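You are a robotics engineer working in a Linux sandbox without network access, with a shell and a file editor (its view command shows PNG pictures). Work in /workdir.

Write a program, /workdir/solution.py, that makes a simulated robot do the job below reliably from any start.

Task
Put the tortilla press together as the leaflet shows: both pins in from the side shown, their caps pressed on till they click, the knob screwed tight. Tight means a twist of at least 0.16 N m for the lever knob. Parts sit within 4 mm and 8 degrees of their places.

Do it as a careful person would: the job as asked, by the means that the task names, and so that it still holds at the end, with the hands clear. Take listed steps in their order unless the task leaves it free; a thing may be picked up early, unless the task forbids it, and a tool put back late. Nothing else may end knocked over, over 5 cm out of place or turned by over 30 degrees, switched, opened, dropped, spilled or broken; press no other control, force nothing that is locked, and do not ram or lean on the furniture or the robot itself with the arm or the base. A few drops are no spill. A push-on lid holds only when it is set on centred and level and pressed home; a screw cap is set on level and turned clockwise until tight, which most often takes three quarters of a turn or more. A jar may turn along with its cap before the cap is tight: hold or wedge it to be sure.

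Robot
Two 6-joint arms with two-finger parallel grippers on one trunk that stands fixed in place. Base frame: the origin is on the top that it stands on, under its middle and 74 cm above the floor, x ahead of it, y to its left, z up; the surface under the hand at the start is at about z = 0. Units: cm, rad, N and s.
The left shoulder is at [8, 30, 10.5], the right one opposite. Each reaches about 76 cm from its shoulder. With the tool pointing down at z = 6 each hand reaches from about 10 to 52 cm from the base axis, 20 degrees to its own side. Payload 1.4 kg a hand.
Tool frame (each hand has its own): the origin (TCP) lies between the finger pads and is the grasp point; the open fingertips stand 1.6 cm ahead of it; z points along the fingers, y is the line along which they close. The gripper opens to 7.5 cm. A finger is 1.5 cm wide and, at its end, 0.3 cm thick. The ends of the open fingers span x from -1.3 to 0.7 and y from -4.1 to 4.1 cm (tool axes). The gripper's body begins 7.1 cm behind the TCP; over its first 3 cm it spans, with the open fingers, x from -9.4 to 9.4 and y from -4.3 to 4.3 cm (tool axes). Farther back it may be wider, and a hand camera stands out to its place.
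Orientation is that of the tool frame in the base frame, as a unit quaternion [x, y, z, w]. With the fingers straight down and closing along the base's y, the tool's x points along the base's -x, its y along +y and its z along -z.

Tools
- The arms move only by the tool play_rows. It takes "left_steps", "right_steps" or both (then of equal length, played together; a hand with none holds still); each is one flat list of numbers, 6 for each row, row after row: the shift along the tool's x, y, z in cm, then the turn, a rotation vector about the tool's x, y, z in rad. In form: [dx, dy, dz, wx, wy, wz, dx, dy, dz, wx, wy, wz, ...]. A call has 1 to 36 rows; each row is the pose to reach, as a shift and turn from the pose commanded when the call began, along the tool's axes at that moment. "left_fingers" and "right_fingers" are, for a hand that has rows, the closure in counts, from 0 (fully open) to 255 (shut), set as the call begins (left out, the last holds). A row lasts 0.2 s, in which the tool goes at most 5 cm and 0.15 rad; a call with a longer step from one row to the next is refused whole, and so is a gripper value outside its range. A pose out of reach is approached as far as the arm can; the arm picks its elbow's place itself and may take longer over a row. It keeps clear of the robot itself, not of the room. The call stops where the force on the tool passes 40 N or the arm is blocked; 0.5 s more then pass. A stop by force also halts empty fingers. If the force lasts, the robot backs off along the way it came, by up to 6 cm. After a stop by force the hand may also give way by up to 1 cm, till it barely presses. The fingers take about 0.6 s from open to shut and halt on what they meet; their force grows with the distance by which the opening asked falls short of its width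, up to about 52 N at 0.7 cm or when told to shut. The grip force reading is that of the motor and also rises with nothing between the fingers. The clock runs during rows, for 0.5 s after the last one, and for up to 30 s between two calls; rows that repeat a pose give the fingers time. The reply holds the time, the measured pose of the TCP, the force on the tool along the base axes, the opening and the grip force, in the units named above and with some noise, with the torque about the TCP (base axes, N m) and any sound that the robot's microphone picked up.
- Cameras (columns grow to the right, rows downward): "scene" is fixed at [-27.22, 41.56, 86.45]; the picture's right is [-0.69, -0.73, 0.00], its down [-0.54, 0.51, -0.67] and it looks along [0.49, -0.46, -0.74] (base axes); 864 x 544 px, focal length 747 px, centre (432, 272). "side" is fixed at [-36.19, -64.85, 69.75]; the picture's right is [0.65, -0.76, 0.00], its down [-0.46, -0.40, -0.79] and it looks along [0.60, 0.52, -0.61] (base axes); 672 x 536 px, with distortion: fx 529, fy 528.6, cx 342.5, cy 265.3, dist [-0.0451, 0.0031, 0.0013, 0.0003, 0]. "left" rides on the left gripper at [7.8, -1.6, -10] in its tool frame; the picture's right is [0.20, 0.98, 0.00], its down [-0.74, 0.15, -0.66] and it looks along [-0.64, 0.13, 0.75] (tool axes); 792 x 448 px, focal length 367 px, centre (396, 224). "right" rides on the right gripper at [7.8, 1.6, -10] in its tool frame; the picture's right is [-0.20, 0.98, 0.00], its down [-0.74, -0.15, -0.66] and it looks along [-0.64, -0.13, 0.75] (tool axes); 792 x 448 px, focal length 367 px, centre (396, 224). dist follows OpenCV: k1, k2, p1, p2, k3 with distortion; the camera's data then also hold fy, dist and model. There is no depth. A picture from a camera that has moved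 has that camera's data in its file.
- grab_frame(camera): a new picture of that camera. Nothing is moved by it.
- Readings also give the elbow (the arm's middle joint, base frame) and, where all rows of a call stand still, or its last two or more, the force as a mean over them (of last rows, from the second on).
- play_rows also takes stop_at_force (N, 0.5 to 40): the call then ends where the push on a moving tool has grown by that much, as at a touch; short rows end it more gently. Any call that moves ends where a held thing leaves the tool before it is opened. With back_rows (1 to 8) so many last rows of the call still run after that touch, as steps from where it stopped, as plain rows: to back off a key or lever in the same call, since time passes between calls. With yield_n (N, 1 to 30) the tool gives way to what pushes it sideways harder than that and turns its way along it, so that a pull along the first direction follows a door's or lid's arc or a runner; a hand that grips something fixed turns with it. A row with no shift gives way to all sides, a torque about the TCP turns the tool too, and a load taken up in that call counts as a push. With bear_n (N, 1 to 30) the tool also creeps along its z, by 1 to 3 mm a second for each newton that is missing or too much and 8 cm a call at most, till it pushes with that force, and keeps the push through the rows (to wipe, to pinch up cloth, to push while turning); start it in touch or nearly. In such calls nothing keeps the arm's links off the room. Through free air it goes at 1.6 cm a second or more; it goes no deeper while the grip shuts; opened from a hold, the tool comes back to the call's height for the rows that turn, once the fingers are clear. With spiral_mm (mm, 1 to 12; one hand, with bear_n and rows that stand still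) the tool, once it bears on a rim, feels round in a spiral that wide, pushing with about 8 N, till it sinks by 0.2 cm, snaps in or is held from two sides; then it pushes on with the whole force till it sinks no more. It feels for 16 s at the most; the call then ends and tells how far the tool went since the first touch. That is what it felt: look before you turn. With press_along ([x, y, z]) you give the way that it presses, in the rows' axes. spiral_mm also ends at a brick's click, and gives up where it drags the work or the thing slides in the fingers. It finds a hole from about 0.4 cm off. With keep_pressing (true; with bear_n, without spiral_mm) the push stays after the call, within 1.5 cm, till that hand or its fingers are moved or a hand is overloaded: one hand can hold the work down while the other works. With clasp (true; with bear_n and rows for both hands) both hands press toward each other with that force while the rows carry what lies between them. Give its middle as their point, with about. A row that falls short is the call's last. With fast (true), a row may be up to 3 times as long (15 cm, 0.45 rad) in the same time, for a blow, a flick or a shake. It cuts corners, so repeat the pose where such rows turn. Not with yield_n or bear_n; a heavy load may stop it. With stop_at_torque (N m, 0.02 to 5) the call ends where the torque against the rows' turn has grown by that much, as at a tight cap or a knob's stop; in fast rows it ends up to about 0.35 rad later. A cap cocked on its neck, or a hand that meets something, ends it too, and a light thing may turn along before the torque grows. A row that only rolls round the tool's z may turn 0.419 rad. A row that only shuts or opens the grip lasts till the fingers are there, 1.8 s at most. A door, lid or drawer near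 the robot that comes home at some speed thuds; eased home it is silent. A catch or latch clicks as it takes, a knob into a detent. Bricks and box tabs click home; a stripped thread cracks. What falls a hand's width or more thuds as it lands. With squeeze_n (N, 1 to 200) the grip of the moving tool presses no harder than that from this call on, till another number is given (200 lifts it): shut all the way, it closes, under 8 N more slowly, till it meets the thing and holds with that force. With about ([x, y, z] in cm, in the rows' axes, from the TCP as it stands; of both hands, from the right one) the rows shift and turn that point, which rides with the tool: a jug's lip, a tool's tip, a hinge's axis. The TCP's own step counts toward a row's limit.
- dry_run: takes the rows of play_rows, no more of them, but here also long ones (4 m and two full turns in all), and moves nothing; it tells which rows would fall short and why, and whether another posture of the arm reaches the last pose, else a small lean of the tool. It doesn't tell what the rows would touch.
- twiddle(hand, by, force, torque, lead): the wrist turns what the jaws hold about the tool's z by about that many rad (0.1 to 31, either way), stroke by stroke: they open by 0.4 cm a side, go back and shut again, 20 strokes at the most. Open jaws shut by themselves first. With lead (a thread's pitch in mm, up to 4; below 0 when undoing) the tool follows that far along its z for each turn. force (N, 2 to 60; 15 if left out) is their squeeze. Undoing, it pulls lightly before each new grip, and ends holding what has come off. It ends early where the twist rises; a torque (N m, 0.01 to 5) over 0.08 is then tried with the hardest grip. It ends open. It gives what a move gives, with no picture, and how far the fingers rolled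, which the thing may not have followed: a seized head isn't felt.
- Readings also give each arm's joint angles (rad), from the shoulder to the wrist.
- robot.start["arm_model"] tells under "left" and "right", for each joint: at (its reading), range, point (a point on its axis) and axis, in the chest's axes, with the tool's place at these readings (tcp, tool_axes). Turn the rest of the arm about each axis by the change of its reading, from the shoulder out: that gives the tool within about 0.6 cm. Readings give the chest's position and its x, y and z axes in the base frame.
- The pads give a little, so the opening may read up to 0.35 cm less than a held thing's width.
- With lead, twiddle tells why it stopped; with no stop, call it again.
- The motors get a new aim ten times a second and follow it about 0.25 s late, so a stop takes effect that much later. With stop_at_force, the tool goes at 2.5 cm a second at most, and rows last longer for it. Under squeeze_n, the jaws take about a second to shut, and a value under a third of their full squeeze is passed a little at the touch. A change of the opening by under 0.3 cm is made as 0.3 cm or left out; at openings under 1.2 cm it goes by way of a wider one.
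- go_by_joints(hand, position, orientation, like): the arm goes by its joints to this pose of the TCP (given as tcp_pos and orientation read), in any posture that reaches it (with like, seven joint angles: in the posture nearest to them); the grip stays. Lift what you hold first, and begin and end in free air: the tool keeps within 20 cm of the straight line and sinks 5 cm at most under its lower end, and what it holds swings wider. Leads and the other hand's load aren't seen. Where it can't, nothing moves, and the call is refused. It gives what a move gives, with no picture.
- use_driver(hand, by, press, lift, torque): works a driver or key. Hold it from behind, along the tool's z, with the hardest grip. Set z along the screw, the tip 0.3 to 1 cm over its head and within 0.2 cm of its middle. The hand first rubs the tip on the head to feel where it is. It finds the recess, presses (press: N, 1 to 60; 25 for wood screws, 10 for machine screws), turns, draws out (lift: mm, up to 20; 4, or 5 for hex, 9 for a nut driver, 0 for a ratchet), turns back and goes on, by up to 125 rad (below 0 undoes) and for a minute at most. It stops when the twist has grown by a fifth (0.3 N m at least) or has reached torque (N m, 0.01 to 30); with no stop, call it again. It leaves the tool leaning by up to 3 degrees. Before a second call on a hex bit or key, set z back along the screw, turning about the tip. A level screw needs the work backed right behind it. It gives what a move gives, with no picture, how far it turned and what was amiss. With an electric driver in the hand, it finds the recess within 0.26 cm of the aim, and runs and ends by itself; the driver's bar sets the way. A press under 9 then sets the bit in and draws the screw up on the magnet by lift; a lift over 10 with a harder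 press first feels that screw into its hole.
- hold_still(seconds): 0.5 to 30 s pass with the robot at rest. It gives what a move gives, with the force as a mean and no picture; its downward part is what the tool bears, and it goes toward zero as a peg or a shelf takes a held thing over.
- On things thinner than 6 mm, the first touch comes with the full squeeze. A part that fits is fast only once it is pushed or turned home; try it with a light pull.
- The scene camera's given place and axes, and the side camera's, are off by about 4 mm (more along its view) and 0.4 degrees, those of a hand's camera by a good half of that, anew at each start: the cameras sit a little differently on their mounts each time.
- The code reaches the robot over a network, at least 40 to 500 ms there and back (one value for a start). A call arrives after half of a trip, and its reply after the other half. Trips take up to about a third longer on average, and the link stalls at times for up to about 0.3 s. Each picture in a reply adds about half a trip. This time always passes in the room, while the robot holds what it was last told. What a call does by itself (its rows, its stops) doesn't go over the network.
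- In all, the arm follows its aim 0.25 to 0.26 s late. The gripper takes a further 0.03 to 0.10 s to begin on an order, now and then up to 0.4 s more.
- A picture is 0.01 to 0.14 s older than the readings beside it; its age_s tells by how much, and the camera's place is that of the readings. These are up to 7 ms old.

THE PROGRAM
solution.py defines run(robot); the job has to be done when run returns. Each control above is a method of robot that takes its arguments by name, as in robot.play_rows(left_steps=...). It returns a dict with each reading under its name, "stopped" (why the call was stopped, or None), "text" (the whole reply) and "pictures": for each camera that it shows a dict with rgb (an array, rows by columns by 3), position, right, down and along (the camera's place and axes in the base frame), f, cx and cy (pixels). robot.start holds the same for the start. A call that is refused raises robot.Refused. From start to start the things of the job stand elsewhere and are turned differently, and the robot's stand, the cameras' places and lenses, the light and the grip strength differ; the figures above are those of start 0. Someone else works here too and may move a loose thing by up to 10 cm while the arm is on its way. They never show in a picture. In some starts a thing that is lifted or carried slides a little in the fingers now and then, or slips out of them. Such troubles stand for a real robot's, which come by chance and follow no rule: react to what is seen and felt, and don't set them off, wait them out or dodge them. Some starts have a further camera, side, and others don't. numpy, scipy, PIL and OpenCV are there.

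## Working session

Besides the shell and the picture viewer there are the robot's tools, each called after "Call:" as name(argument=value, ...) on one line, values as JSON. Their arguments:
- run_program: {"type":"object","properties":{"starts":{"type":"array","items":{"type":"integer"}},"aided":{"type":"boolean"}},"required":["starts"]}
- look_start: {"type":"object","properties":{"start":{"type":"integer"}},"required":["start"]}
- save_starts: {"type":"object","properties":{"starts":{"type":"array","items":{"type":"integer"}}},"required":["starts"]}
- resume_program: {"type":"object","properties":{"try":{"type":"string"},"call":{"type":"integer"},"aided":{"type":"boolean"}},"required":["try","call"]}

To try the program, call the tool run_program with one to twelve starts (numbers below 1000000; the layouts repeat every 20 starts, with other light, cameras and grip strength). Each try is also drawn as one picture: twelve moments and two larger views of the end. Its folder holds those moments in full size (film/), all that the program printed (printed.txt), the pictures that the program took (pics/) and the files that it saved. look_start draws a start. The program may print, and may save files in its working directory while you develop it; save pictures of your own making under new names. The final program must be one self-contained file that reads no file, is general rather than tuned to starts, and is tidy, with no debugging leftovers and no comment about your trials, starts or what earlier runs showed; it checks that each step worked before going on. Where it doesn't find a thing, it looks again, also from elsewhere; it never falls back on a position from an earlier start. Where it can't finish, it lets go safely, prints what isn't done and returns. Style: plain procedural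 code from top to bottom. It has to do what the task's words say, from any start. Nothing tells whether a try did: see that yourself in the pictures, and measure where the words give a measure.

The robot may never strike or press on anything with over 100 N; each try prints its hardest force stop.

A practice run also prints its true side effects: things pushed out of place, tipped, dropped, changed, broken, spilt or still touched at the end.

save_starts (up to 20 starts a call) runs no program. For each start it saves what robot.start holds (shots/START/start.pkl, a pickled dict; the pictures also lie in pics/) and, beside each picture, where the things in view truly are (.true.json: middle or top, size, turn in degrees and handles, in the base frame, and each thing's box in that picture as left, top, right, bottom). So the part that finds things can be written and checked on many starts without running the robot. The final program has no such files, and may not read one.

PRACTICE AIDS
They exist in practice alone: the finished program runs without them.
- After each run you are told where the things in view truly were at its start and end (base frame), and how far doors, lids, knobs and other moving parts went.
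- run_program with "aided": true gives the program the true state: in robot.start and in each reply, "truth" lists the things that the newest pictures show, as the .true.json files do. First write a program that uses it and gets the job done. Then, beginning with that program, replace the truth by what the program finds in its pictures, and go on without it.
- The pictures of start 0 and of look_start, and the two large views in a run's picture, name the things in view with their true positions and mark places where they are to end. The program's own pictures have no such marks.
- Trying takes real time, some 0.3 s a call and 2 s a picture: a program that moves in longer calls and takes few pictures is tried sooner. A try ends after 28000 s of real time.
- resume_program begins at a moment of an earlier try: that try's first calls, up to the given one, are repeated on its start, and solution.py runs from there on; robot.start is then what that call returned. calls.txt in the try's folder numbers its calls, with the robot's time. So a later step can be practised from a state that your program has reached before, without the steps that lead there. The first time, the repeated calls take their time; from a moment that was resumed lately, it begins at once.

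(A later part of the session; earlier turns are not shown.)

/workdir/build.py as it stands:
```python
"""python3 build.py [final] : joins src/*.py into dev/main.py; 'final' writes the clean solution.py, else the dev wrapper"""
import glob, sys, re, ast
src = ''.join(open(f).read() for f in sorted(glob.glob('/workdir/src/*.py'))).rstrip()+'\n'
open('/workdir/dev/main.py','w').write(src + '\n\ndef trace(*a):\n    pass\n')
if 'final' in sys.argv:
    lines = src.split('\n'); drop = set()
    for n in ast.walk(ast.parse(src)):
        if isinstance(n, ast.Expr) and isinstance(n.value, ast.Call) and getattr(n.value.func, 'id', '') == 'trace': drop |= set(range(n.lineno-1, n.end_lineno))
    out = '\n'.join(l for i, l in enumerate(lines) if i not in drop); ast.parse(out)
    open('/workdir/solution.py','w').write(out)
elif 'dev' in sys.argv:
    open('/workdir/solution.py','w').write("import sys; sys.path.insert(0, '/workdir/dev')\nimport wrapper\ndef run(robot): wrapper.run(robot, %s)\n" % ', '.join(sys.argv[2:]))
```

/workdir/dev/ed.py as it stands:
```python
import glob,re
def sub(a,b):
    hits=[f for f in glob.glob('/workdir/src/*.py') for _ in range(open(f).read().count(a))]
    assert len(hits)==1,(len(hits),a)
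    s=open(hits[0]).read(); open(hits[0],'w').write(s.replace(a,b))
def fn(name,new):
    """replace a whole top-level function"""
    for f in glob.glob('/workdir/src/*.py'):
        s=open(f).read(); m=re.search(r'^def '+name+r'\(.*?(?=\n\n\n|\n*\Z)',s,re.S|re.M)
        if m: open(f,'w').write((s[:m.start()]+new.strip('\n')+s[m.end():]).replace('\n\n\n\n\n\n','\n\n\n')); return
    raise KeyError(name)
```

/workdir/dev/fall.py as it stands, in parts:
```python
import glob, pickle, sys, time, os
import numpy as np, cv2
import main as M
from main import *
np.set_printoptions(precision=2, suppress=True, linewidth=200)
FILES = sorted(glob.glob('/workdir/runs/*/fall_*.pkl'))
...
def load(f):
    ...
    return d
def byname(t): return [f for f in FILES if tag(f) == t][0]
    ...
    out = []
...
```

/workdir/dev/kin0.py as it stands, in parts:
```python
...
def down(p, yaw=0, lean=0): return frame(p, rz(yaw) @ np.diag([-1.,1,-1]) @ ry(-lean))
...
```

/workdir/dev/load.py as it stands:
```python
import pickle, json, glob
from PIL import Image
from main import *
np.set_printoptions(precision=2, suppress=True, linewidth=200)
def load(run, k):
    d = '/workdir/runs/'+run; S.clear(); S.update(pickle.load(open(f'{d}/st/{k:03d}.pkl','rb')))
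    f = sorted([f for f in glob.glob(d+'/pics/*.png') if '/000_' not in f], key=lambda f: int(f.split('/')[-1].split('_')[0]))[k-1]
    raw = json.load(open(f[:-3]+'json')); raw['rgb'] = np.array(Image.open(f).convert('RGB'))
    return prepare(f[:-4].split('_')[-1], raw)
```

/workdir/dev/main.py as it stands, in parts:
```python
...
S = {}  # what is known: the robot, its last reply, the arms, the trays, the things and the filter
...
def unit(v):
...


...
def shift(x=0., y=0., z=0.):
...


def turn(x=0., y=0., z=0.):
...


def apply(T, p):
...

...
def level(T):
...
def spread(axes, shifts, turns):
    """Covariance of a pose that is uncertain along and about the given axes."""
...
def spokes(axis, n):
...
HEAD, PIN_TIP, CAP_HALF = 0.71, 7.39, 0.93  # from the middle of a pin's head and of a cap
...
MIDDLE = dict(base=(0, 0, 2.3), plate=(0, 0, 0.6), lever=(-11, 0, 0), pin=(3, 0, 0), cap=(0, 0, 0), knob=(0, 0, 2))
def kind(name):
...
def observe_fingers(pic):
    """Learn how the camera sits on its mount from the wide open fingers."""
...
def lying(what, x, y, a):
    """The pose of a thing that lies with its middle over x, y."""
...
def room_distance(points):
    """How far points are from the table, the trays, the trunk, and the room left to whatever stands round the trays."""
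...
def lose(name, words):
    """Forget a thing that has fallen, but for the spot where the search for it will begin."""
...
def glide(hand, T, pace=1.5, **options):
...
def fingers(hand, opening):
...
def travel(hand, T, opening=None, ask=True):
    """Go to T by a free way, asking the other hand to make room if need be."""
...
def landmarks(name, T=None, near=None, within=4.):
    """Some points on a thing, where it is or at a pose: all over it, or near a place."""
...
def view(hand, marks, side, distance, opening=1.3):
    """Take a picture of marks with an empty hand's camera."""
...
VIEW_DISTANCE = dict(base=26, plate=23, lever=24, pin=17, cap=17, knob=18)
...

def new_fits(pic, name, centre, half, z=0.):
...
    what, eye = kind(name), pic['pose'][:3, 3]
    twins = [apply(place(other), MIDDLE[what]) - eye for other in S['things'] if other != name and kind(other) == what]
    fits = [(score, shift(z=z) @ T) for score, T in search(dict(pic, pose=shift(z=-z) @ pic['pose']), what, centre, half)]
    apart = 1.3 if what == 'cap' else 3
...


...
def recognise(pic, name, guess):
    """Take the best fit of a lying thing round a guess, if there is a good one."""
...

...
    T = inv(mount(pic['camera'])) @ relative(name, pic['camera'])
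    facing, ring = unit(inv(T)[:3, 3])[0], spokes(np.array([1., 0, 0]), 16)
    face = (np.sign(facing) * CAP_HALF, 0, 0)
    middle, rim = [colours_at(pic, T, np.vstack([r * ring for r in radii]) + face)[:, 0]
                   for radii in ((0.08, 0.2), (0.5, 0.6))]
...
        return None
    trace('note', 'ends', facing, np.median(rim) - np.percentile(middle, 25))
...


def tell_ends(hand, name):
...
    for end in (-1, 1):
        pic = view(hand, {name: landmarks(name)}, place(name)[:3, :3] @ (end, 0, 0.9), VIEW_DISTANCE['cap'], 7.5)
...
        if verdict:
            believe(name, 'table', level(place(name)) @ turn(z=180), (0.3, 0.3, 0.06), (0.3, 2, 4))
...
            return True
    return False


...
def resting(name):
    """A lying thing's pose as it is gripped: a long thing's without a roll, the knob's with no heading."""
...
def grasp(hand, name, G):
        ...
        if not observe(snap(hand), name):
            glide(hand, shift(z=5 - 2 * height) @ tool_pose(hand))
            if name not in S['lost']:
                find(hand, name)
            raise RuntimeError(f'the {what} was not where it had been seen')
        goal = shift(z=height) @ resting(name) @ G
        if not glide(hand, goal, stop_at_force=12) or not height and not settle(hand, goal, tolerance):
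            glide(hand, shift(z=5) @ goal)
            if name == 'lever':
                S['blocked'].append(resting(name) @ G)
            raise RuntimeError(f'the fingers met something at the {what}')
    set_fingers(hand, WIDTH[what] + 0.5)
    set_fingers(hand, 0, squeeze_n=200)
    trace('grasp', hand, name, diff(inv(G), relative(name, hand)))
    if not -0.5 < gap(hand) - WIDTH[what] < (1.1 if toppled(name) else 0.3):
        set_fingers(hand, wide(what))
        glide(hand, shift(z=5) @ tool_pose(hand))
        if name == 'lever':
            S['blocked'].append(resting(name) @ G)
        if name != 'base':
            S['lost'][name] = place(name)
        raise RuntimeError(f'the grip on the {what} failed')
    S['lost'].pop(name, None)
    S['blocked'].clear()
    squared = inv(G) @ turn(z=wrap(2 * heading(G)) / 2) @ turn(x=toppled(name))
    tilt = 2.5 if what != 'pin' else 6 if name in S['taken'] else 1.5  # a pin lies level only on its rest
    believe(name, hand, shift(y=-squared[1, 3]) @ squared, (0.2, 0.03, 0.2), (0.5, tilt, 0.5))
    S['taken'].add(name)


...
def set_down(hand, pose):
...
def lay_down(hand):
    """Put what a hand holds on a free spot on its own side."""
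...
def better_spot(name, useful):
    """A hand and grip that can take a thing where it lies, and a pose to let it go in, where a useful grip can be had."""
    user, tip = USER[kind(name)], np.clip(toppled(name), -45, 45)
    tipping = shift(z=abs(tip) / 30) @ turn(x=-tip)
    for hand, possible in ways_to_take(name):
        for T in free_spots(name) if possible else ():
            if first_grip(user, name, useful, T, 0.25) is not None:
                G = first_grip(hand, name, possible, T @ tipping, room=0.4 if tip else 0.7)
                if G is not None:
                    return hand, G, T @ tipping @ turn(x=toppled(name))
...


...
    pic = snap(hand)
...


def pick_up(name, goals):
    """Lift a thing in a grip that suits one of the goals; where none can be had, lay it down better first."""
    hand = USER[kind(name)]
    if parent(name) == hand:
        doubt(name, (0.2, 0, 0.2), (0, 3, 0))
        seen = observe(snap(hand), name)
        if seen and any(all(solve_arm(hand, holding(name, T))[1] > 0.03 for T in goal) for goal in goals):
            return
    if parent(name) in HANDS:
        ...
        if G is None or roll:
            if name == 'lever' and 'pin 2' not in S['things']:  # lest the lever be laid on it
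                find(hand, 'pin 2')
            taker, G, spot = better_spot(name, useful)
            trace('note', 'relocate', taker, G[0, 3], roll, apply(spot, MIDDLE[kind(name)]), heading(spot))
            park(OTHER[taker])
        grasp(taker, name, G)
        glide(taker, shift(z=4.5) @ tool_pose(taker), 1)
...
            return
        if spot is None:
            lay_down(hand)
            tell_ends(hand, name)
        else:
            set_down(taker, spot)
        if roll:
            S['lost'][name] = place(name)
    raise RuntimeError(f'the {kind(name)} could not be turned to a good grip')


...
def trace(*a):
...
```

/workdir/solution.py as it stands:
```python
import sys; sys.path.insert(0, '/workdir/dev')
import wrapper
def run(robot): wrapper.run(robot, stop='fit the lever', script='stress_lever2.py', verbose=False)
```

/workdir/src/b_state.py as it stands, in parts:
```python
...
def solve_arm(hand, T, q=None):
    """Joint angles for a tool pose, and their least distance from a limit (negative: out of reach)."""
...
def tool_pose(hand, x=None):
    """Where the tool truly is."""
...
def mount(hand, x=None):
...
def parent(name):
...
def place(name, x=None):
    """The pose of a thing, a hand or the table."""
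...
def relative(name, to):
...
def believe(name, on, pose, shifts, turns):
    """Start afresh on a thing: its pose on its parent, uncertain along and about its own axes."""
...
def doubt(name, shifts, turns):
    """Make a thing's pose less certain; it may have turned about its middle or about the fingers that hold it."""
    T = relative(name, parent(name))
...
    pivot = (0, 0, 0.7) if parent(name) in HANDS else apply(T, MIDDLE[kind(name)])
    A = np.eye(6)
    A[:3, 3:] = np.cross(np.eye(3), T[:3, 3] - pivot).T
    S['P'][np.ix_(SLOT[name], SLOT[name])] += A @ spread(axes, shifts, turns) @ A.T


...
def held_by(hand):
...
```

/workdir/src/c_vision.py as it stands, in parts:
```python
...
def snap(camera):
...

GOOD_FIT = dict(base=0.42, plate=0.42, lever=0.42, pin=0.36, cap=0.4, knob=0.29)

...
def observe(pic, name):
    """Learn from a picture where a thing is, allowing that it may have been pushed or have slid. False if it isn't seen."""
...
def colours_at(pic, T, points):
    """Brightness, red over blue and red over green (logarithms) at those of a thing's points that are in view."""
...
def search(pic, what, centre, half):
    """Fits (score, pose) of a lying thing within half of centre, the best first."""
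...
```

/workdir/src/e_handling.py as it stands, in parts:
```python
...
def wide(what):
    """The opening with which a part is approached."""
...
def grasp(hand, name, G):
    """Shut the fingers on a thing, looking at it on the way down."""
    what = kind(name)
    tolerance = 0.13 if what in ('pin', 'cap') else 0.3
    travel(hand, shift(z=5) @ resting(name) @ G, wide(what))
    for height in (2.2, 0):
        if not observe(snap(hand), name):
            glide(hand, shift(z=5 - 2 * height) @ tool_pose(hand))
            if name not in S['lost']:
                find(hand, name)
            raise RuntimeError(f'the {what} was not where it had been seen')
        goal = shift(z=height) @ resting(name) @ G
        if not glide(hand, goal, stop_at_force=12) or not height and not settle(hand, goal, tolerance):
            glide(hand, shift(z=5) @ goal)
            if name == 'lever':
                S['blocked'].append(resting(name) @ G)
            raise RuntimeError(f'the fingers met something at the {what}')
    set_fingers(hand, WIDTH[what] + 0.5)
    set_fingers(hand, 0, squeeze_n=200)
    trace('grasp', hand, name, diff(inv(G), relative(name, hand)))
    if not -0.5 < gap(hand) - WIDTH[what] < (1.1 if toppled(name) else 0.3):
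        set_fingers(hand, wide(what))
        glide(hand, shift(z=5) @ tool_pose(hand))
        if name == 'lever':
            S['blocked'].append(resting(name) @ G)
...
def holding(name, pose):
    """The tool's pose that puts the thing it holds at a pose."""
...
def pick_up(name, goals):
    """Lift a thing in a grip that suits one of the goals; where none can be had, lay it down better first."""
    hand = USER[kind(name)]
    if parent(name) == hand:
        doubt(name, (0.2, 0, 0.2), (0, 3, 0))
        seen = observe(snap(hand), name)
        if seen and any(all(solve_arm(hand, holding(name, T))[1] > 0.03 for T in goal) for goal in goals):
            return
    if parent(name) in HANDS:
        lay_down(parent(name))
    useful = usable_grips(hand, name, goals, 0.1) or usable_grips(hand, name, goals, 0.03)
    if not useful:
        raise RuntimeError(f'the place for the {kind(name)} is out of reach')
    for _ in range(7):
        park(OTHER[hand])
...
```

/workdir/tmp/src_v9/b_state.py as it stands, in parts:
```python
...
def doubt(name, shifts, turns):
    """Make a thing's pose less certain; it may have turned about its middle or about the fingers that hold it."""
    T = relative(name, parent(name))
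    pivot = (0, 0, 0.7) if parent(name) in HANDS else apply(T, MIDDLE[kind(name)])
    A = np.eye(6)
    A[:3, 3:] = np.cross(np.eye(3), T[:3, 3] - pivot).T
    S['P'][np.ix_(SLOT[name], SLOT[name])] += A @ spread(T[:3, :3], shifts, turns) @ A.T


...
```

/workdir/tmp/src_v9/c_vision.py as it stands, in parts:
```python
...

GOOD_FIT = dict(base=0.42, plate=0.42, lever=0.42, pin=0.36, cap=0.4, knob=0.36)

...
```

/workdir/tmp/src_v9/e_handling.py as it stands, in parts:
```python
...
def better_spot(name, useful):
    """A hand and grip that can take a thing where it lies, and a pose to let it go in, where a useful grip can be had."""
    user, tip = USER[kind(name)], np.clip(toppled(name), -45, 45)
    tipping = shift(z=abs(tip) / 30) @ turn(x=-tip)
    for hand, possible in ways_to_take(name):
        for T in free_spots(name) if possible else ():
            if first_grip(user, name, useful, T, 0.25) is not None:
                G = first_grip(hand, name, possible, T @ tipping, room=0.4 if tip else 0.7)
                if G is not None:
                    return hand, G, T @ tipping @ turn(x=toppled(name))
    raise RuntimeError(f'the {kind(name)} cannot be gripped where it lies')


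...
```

```bash
cd /workdir; diff -rq src tmp/src_v9; cd dev; cat > p1.py <<'E'
from ed import *
sub('''    """Make a thing's pose less certain; it may have turned about its middle or about the fingers that hold it."""
    T = relative(name, parent(name))
''', '''    """Make a thing's pose less certain; it may have turned about its middle or about the fingers that hold it."""
    T = relative(name, parent(name))
    axes = (level(T) if parent(name) == 'table' else T)[:3, :3]
''')
sub("+= A @ spread(T[:3, :3], shifts, turns) @ A.T", "+= A @ spread(axes, shifts, turns) @ A.T")
sub("pin=0.36, cap=0.4, knob=0.36)", "pin=0.36, cap=0.4, knob=0.29)")
fn('new_fits', '''def new_fits(pic, name, centre, half, z=0.):
    """Fits of a thing that lies z over the work area, but for those that only show another, known thing."""
    what, eye = kind(name), pic['pose'][:3, 3]
    twins = [apply(place(other), MIDDLE[what]) - eye for other in S['things'] if other != name and kind(other) == what]
    fits = [(score, shift(z=z) @ T) for score, T in search(dict(pic, pose=shift(z=-z) @ pic['pose']), what, centre, half)]
    apart = 1.3 if what == 'cap' else 3
    return [(score, T) for score, T in fits if room_distance(apply(T, MIDDLE[what]) + (0, 0, 3)) > 0
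            and all(norm(np.cross(twin, unit(apply(T, MIDDLE[what]) - eye))) > apart for twin in twins)]
''')
fn('tell_ends', '''def cap_reversed(pic, name):
    """Whether a cap's dark bore is at the other end than believed; None if a hand's picture shows neither end well."""
    T = inv(mount(pic['camera'])) @ relative(name, pic['camera'])
    facing, ring = unit(inv(T)[:3, 3])[0], spokes(np.array([1., 0, 0]), 16)
    face = (np.sign(facing) * CAP_HALF, 0, 0)
    middle, rim = [colours_at(pic, T, np.vstack([r * ring for r in radii]) + face)[:, 0]
                   for radii in ((0.08, 0.2), (0.5, 0.6))]
    if abs(facing) < 0.4 or len(middle) + len(rim) <= 56:
        return None
    trace('note', 'ends', facing, np.median(rim) - np.percentile(middle, 25))
    return (np.median(rim) - np.percentile(middle, 25) > 0.2) != (facing > 0)


def tell_ends(hand, name):
    """Look at an end of a lying cap, and learn which way round it lies."""
    for end in (-1, 1):
        pic = view(hand, {name: landmarks(name)}, place(name)[:3, :3] @ (end, 0, 0.9), VIEW_DISTANCE['cap'], 7.5)
        verdict = cap_reversed(pic, name) if pic and observe(pic, name) else None
        if verdict:
            believe(name, 'table', level(place(name)) @ turn(z=180), (0.3, 0.3, 0.06), (0.3, 2, 4))
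        if verdict is not None:
            return True
    return False
''')
sub('''        if name != 'base':
            S['lost'][name] = place(name)
        raise RuntimeError(f'the grip on the {what} failed')''', '''        if name == 'lever':
            S['blocked'].append(resting(name) @ G)
        if name != 'base':
            S['lost'][name] = place(name)
        raise RuntimeError(f'the grip on the {what} failed')''')
sub('''    raise RuntimeError(f'the {kind(name)} cannot be gripped where it lies')''', '''    lose(name, 'cannot be gripped where it lies')''')
sub('''        if spot is None:
            observe(snap(hand), name)
            return
        set_down(taker, spot)
        if roll:
            S['lost'][name] = place(name)
''', '''        if spot is None and held_rightly(hand, name):
            return
        if spot is None:
            lay_down(hand)
            tell_ends(hand, name)
        else:
            set_down(taker, spot)
        if roll:
            S['lost'][name] = place(name)
''')
sub('''def pick_up(name, goals):''', '''def held_rightly(hand, name):
    """See how a thing sits in the fingers. False if it is a cap that is the wrong way round."""
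    pic = snap(hand)
    return not (observe(pic, name) and kind(name) == 'cap' and cap_reversed(pic, name))


def pick_up(name, goals):''')
E
python3 p1.py; cd ..; python3 build.py; grep -vE " play .*head pan|KEEP|fingers (left|right)" runs/026_start312/log.txt | grep -B6 "cannot reach" | cut -c1-150 | head -30
```

```text
349 774s  obs p96 l base 0.47/0.47   sur 1 d 0.21 0.3 r 28 err[0.26 -0.85 0.04] yaw -2.7
358 798s fell 0.69 [38.25 6.76 7.00] [0.09 -1.00 0.05] -3.94
358 798s  obs p99 r lever 0.76/0.76   sur 3 d 0.09 2.6 r 23 err[0.49 -1.07 -0.06] yaw 81.8
358 798s relocate right -9.08 -89.90 [33.00 -15.00 2.85] 0.00
361 818s  obs p100 r lever 0.71/0.72   sur 4 d 0.31 1.3 r 17 err[0.46 -1.05 0.01] yaw 81.2
362 820s   play ['right'] {'stop_at_force': 12} ["stopped in row 1 (right hand): the force on the tool changed by as much as was asked; the commanded 
363 821s TROUBLE the right hand cannot reach
367 829s  obs p101 l base 0.61/0.61   sur 2 d 0.21 0.4 r 27 err[0.26 -0.87 0.04] yaw -2.7
376 854s fell 0.68 [38.18 6.64 7.01] [0.08 -1.00 -0.01] -4.31
376 854s  obs p104 r lever 0.71/0.71   sur 0 d 0.01 0.1 r 24 err[0.38 -1.19 0.00] yaw 81.7
376 854s relocate right -9.08 -90.59 [33.00 -15.00 2.85] 0.00
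379 878s  obs p105 r lever 0.71/0.71   sur 3 d 0.22 0.5 r 17 err[0.35 -1.14 0.05] yaw 81.4
380 880s   play ['right'] {'stop_at_force': 12} ["stopped in row 2 (right hand): the force on the tool changed by as much as was asked; the commanded 
381 881s TROUBLE the right hand cannot reach
385 888s  obs p106 l base 0.60/0.60   sur 3 d 0.32 0.4 r 32 err[0.26 -0.90 0.04] yaw -2.8
394 912s fell 0.67 [38.21 6.66 7.32] [0.09 -1.00 -0.01] -4.89
394 912s  obs p109 r lever 0.63/0.63   sur 0 d 0.01 0.1 r 25 err[0.44 -1.06 0.18] yaw 81.1
394 912s relocate right -11.30 -90.68 [33.00 -15.00 2.85] 0.00
397 936s  obs p110 r lever 0.72/0.72   sur 3 d 0.19 1.1 r 18 err[0.44 -1.07 0.15] yaw 81.1
398 938s   play ['right'] {'stop_at_force': 12} ["stopped in row 2 (right hand): the force on the tool changed by as much as was asked; the commanded 
399 940s TROUBLE the right hand cannot reach
```

```bash
cd /workdir/dev; cat > p2.py <<'E'
from ed import *
sub('''def held_rightly(hand, name):
    """See how a thing sits in the fingers. False if it is a cap that is the wrong way round."""
    pic = snap(hand)
    return not (observe(pic, name) and kind(name) == 'cap' and cap_reversed(pic, name))
''', '''def check_hold(hand, name):
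    """See how a thing sits in the fingers; a cap that is the wrong way round is laid down. False if it isn't seen."""
    pic = snap(hand)
    seen = observe(pic, name)
    if seen and kind(name) == 'cap' and cap_reversed(pic, name):
        believe(name, hand, relative(name, hand) @ turn(z=180), 0.1, 1)
        lay_down(hand)
    return seen
''')
sub('''        seen = observe(snap(hand), name)
        if seen and any(all(solve_arm(hand, holding(name, T))[1] > 0.03 for T in goal) for goal in goals):''',
'''        if check_hold(hand, name) and held_by(hand) \\
                and any(all(solve_arm(hand, holding(name, T))[1] > 0.03 for T in goal) for goal in goals):''')
sub('''        if spot is None and held_rightly(hand, name):
            return
        if spot is None:
            lay_down(hand)
            tell_ends(hand, name)
        else:
            set_down(taker, spot)
        if roll:
''', '''        if spot is None:
            check_hold(hand, name)
        else:
            set_down(taker, spot)
        if held_by(hand):
            return
        if roll:
''')
sub('''    tolerance = 0.13 if what in ('pin', 'cap') else 0.3
    travel(hand, shift(z=5) @ resting(name) @ G, wide(what))
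    for height in (2.2, 0):
        if not observe(snap(hand), name):
            glide(hand, shift(z=5 - 2 * height) @ tool_pose(hand))
''', '''    tolerance, above = 0.13 if what in ('pin', 'cap') else 0.3, shift(z=5) @ resting(name) @ G
    travel(hand, above, wide(what))
    for height in (2.2, 0):
        if not observe(snap(hand), name):
            glide(hand, above)
''')
sub('''            glide(hand, shift(z=5) @ goal)
            if name == 'lever':
                S['blocked'].append(resting(name) @ G)
''', '''            if name == 'lever':
                S['blocked'].append(resting(name) @ G)
            glide(hand, shift(z=5 - height) @ goal)
''')
E
python3 p2.py; cd ..; python3 build.py; grep -n "def pick_up" -A38 src/e_handling.py; cat dev/mk.sh; grep -n "tell_ends\|observe\|snap" dev/mock.py
```

```text
419:def pick_up(name, goals):
420-    """Lift a thing in a grip that suits one of the goals; where none can be had, lay it down better first."""
421-    hand = USER[kind(name)]
422-    if parent(name) == hand:
423-        doubt(name, (0.2, 0, 0.2), (0, 3, 0))
424-        if check_hold(hand, name) and held_by(hand) \
425-                and any(all(solve_arm(hand, holding(name, T))[1] > 0.03 for T in goal) for goal in goals):
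426-            return
427-    if parent(name) in HANDS:
428-        lay_down(parent(name))
429-    useful = usable_grips(hand, name, goals, 0.1) or usable_grips(hand, name, goals, 0.03)
430-    if not useful:
431-        raise RuntimeError(f'the place for the {kind(name)} is out of reach')
432-    for _ in range(7):
433-        park(OTHER[hand])
434-        if name not in S['things'] or name in S['lost']:
435-            find(hand, name)
436-        taker, G, spot, roll = hand, first_grip(hand, name, useful, resting(name)), None, toppled(name)
437-        if G is None or roll:
438-            if name == 'lever' and 'pin 2' not in S['things']:  # lest the lever be laid on it
439-                find(hand, 'pin 2')
440-            taker, G, spot = better_spot(name, useful)
441-            trace('note', 'relocate', taker, G[0, 3], roll, apply(spot, MIDDLE[kind(name)]), heading(spot))
442-            park(OTHER[taker])
443-        grasp(taker, name, G)
444-        glide(taker, shift(z=4.5) @ tool_pose(taker), 1)
445-        if spot is None:
446-            check_hold(hand, name)
447-        else:
448-            set_down(taker, spot)
449-        if held_by(hand):
450-            return
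451-        if roll:
452-            S['lost'][name] = place(name)
453-    raise RuntimeError(f'the {kind(name)} could not be turned to a good grip')
454-
455-
#!/bin/bash
# mk.sh FIRST LAST : mock runs on two cores, short report
cd /workdir/dev; export OMP_NUM_THREADS=1; rm -f ../tmp/mk_*.txt
seq $1 $2 | xargs -P2 -I{} sh -c 'python3 mock.py {} > ../tmp/mk_{}.txt 2>&1'
for k in $(seq $1 $2); do if grep -q 'Trouble\|Error' ../tmp/mk_$k.txt; then awk '!s[$0]++' ../tmp/mk_$k.txt | sed 's/{.*} cpu//' | cut -c1-150; else echo -n "$k ok; "; fi; done
32:    def snap(c):
34:        if verbose and c in HANDS: C = tool_pose(c)@mount(c); print('   snap', c, 'eye-base', C[:3,3]-(place('base') if 'base' in S['things'] else true['base'])[:3,3], 'tcp', tool_pose(c)[:3,3], 'z', tool_pose(c)[:3,2], 'q', S[c]['q'])
51:    M.match = lambda p, n: (0, 0); M.snap = snap; M.find_trays = trays; M.observe = obs; M.observe_fingers = lambda p: 0; M.guesses = lambda nm, last: [true[nm] if last is None else last]; M.recognise = rec; M.trace = trace; M.tell_ends = lambda h, nm: bool(M.view(h, {nm: landmarks(nm)}, place(nm)[:3,:3]@(-1,0,.9), 17, 7.5))
```

```bash
cd /workdir; sed -i 's/M.match = lambda p, n: (0, 0);/M.cap_reversed = lambda p, n: None; M.match = lambda p, n: (0, 0);/' dev/mock.py; python3 - <<'E'
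import pickle
pickle.dump(dict(S=pickle.load(open('/workdir/runs/026_start303/st/059.pkl','rb')), stage='fit the first cap', calls=195), open('/workdir/runs/026_start303/ck_195.pkl','wb'))
E
sed -n 194,197p runs/026_start303/calls.txt; python3 build.py dev "resume='026_start303/ck_195.pkl', stop='fit the lever'"; cat solution.py; (nohup dev/mk.sh 0 9 > tmp/mk_all.txt 2>&1 &)
```

```text
194 464.1 s play_rows
195 466.3 s play_rows
196 466.6 s grab_frame
197 470.0 s play_rows
import sys; sys.path.insert(0, '/workdir/dev')
import wrapper
def run(robot): wrapper.run(robot, resume='026_start303/ck_195.pkl', stop='fit the lever')
```

Call:
resume_program(try="026_start303", call=195, aided=true)

```text
start 303: the program ran to its end; ended at 620 s after 59 calls; force stops 0; side effects: none; picture: runs/027_start303/film.png
truly, at the start (base frame, cm): press base middle [24.2, -0.5, 3.9], turned -77.0 degrees; upper press plate middle [40.3, 31.5, 2.0], turned -90.0 degrees; press lever middle [34.6, -23.0, 1.9], turned -87.0 degrees; hinge pin middle [40.2, -34.1, 1.3], turned -99.0 degrees; hinge pin middle [46.2, -33.8, 1.3], turned -99.0 degrees; lever knob middle [23.8, -36.6, 2.3], turned 94.0 degrees; pin cap middle [24.2, 28.5, 1.3], turned 172.0 degrees; pin cap middle [24.2, 22.0, 1.3], turned 172.0 degrees; blue plate tray middle [36.2, 29.5, 0.8], turned -90.0 degrees; blue lever tray middle [35.5, -29.9, 0.8], turned -87.0 degrees; yellow t-shirt middle [34.8, -58.0, 3.9], its own corners (two of the hem, then the upper outer ends) [[34.1, -62.9, 0.6], [35.8, -58.4, 0.5], [42.9, -52.7, 0.5], [24.2, -59.7, 0.5]], the middle of its top edge [33.8, -53.8, 1.1], 18% lying open; pink washing basket middle [34.2, 58.0, 3.5], turned -90.0 degrees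; teal t-shirt middle [33.9, 58.7, 4.0], its own corners (two of the hem, then the upper outer ends) [[34.1, 50.9, 0.5], [33.9, 57.4, 0.5], [43.0, 63.5, 0.5], [26.0, 52.9, 0.5]], the middle of its top edge [35.5, 66.0, 1.6], 18% lying open; blue washing basket middle [34.2, -58.0, 3.5], turned -90.0 degrees; orange napkin middle [58.6, 58.0, 2.0], its own corners [[50.4, 63.6, 0.5], [53.0, 50.0, 0.5], [64.2, 49.1, 2.7], [67.5, 66.1, 2.2]], 31% lying open; white linen basket middle [58.9, 58.0, 2.3], turned -90.0 degrees
truly, at the end (base frame, cm): press base middle [27.3, -0.4, 3.9], turned -92.0 degrees; upper press plate middle [25.8, -0.2, 4.0], turned -92.0 degrees; press lever middle [34.6, -23.0, 1.9], turned -87.0 degrees; hinge pin middle [17.0, 0.0, 3.3], turned -2.0 degrees; hinge pin middle [46.2, -33.8, 1.3], turned -99.0 degrees; lever knob middle [23.8, -36.6, 2.3], turned 94.0 degrees; pin cap middle [24.2, 28.5, 1.3], turned 172.0 degrees; pin cap middle [17.2, 3.8, 3.3], turned 163.0 degrees; blue lever tray middle [35.5, -29.9, 0.8], turned -87.0 degrees; blue plate tray middle [36.2, 29.5, 0.8], turned -90.0 degrees; press leaflet middle [63.8, 0.0, 13.3], turned -90.0 degrees
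```

```bash
cd /workdir; grep -vE " play .*head pan|KEEP|fingers (left|right)" runs/027_start303/log.txt | cut -c1-140 | head -40; cat tmp/mk_all.txt
```

```text
196 468s REL plate [-1.51 0.15 0.10] 0 lever [8.08 -22.33 -2.00] 5 knob [-2.23 -36.30 -1.60] 186 base [27.3, -0.4, 3.9] -2.00
196 468s STAGE fit the first cap wall 2 cpu 1
197 468s  obs p1 l cap 1 0.56/0.57   sur 1 d 0.17 1.8 r 14 err[0.27 0.51 -0.09]
197 468s ends -0.88 0.65
208 493s  obs p2 l cap 1 0.65/0.65   sur 2 d 0.95 0.4 r 16 err[0.10 0.21 -0.05]
210 496s  obs p3 l cap 1 0.65/0.66   sur 1 d 0.07 0.1 r 15 err[0.12 0.22 -0.05]
214 505s  grasp left cap 1 [0.01 -0.03 0.03] [0.04 -0.03 -0.23] gap 1.66 58.10
216 507s  obs p4 l cap 1 0.53/0.56   sur 2 d 0.22 0.7 r 14 err[0.24 0.37 -0.10]
216 507s ends -0.88 -0.06
218 512s  obs p5 l base 0.51/0.37   sur 13 d 0.65 0.8 r 27 err[0.15 0.02 -0.00] yaw -0.8
220 515s  obs p6 l cap 1 0.55/0.56   sur 0 d 0.01 0.5 r 14 err[0.19 0.56 0.25]
220 515s  obs p6 l base 0.53/0.53   sur 5 d 0.13 0.2 r 24 err[0.20 0.00 -0.01] yaw -0.8
222 520s  obs p7 l base 0.52/0.52   sur 1 d 0.04 0.2 r 23 err[0.21 0.00 -0.01] yaw -0.8
222 520s  obs p7 l cap 1 0.52/0.54   sur 0 d 0.02 0.1 r 14 err[0.19 0.55 0.25]
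225 530s  obs p8 r base 0.60/0.60   sur 1 d 0.22 0.3 r 20 err[0.21 0.02 -0.01] yaw -0.9
225 530s  obs p8 r cap 1 0.51/0.56   sur 11 d 0.62 1.3 r 22 err[0.31 -0.02 0.27]
228 543s  obs p9 r base 0.58/0.58   sur 5 d 0.33 0.7 r 24 err[0.20 0.07 -0.01] yaw -0.9
228 543s  obs p9 r cap 1 0.58/0.60   sur 3 d 0.23 0.6 r 22 err[0.23 0.15 0.12]
233 560s home [-0.12 0.03 -0.06 -0.00 0.00 0.00]
239 581s cap [0.00 0.08] 0.55 [-0.02 0.52 0.02]
240 585s cap [0.00 0.08] 0.95 [-0.02 0.95 0.09]
241 590s cap [0.00 0.08] 1.50 [-0.00 1.06 -0.01]
243 595s press 9 [-0.11 1.25 0.12] [-0.01 0.07 0.05]
244 599s press 12 [-0.13 1.26 0.13] [0.02 0.04 0.06]
245 602s   play ['left', 'right'] {} ['heard: snap']
245 602s press 15 [-0.10 1.36 0.12] [0.02 0.08 0.08]
253 617s  obs p10 l base 0.53/0.54   sur 2 d 0.24 0.4 r 23 err[0.05 0.07 -0.01] yaw -0.7
254 620s REL plate [-1.51 0.15 0.10] 0 lever [8.08 -22.33 -2.00] 5 knob [-2.23 -36.30 -1.60] 186 base [27.3, -0.4, 3.9] -2.00
254 620s STAGE fit the lever wall 230 cpu 14cat: tmp/mk_all.txt: No such file or directory
```

```bash
cd /workdir; pgrep -f mock.py; grep -l 'Trouble\|Error' tmp/mk_*.txt; ls tmp/mk_*.txt | wc -l; tail -qn1 tmp/mk_*.txt | cut -c1-60; python3 build.py final; python3 dev/lint.py; wc -l solution.py; awk 'length>126' solution.py | wc -l; cp solution.py tmp/solution_v10.py; cp -r src tmp/src_v10
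cd dev; cat > t_306.py <<'E'
from load import *
import main as M
pic = load('026_start306', 64)
observe_fingers(pic)
for c in ((55,0),(48,-10),(42,-20)): print([(round(s,2), apply(T, MIDDLE['pin'])) for s, T in new_fits(pic, 'pin 1', np.array([*c,1]), (10,10))[:4]])
pic = load('026_start306', 18); observe_fingers(pic); print(recognise(pic, 'knob', lying('knob', 24, -27, 0)))
import fall
d = fall.load(fall.byname('26_310:089'))
pic = load('026_start310', 90); print(place('lever')[:3,3], relative('lever','right')[:3,3]); observe(pic, 'lever'); print(place('lever')[:3,3], apply(place('lever'), (-11.3,0,0)), apply(relative('lever','right'), (-11.3,0,0)))
pic = load('026_start310', 90); print(apply(place('lever'), (-11.3,0,0)), apply(relative('lever','right'), (-11.3,0,0)))
E
OMP_NUM_THREADS=1 python3 t_306.py
```

```text
10
0 {'pics': 89, 'rows': 2568, 'calls': 267, 'strokes': 3} cpu
1 {'pics': 89, 'rows': 2500, 'calls': 270, 'strokes': 3} cpu
2 {'pics': 89, 'rows': 2605, 'calls': 269, 'strokes': 3} cpu
3 {'pics': 89, 'rows': 2549, 'calls': 268, 'strokes': 3} cpu
4 {'pics': 89, 'rows': 2534, 'calls': 267, 'strokes': 3} cpu
5 {'pics': 89, 'rows': 2488, 'calls': 267, 'strokes': 3} cpu
6 {'pics': 89, 'rows': 2463, 'calls': 267, 'strokes': 3} cpu
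7 {'pics': 89, 'rows': 2498, 'calls': 268, 'strokes': 3} cpu
8 {'pics': 89, 'rows': 2486, 'calls': 265, 'strokes': 3} cpu
9 {'pics': 91, 'rows': 2579, 'calls': 283, 'strokes': 3} cpu
unused top ['run']
undefined in attempt {'trouble'}
2303 lines; longest 127 over 130: 0
['    loose = np.degrees(np.sqrt(np.trace(cov[3:, 3:]))) > 3']
2302 solution.py
1
[(np.float64(0.34), array([53.74, -7.94,  1.27]))]
[(np.float64(0.34), array([54.  , -8.  ,  1.27]))]
[(np.float64(0.49), array([ 45.74, -24.4 ,   1.27]))]
True
[ 46.47 -10.17   1.69] [-11.24  -0.18   6.04]
[ 46.48 -10.07   1.83] [35.18 -9.94  2.01] [0.12 0.07 5.61]
[ 35.17 -10.02   1.84] [ 0.06 -0.14  6.  ]
```

```bash
cd /workdir; python3 build.py; python3 build.py dev "verbose=False"
```

```text
(no output)
```

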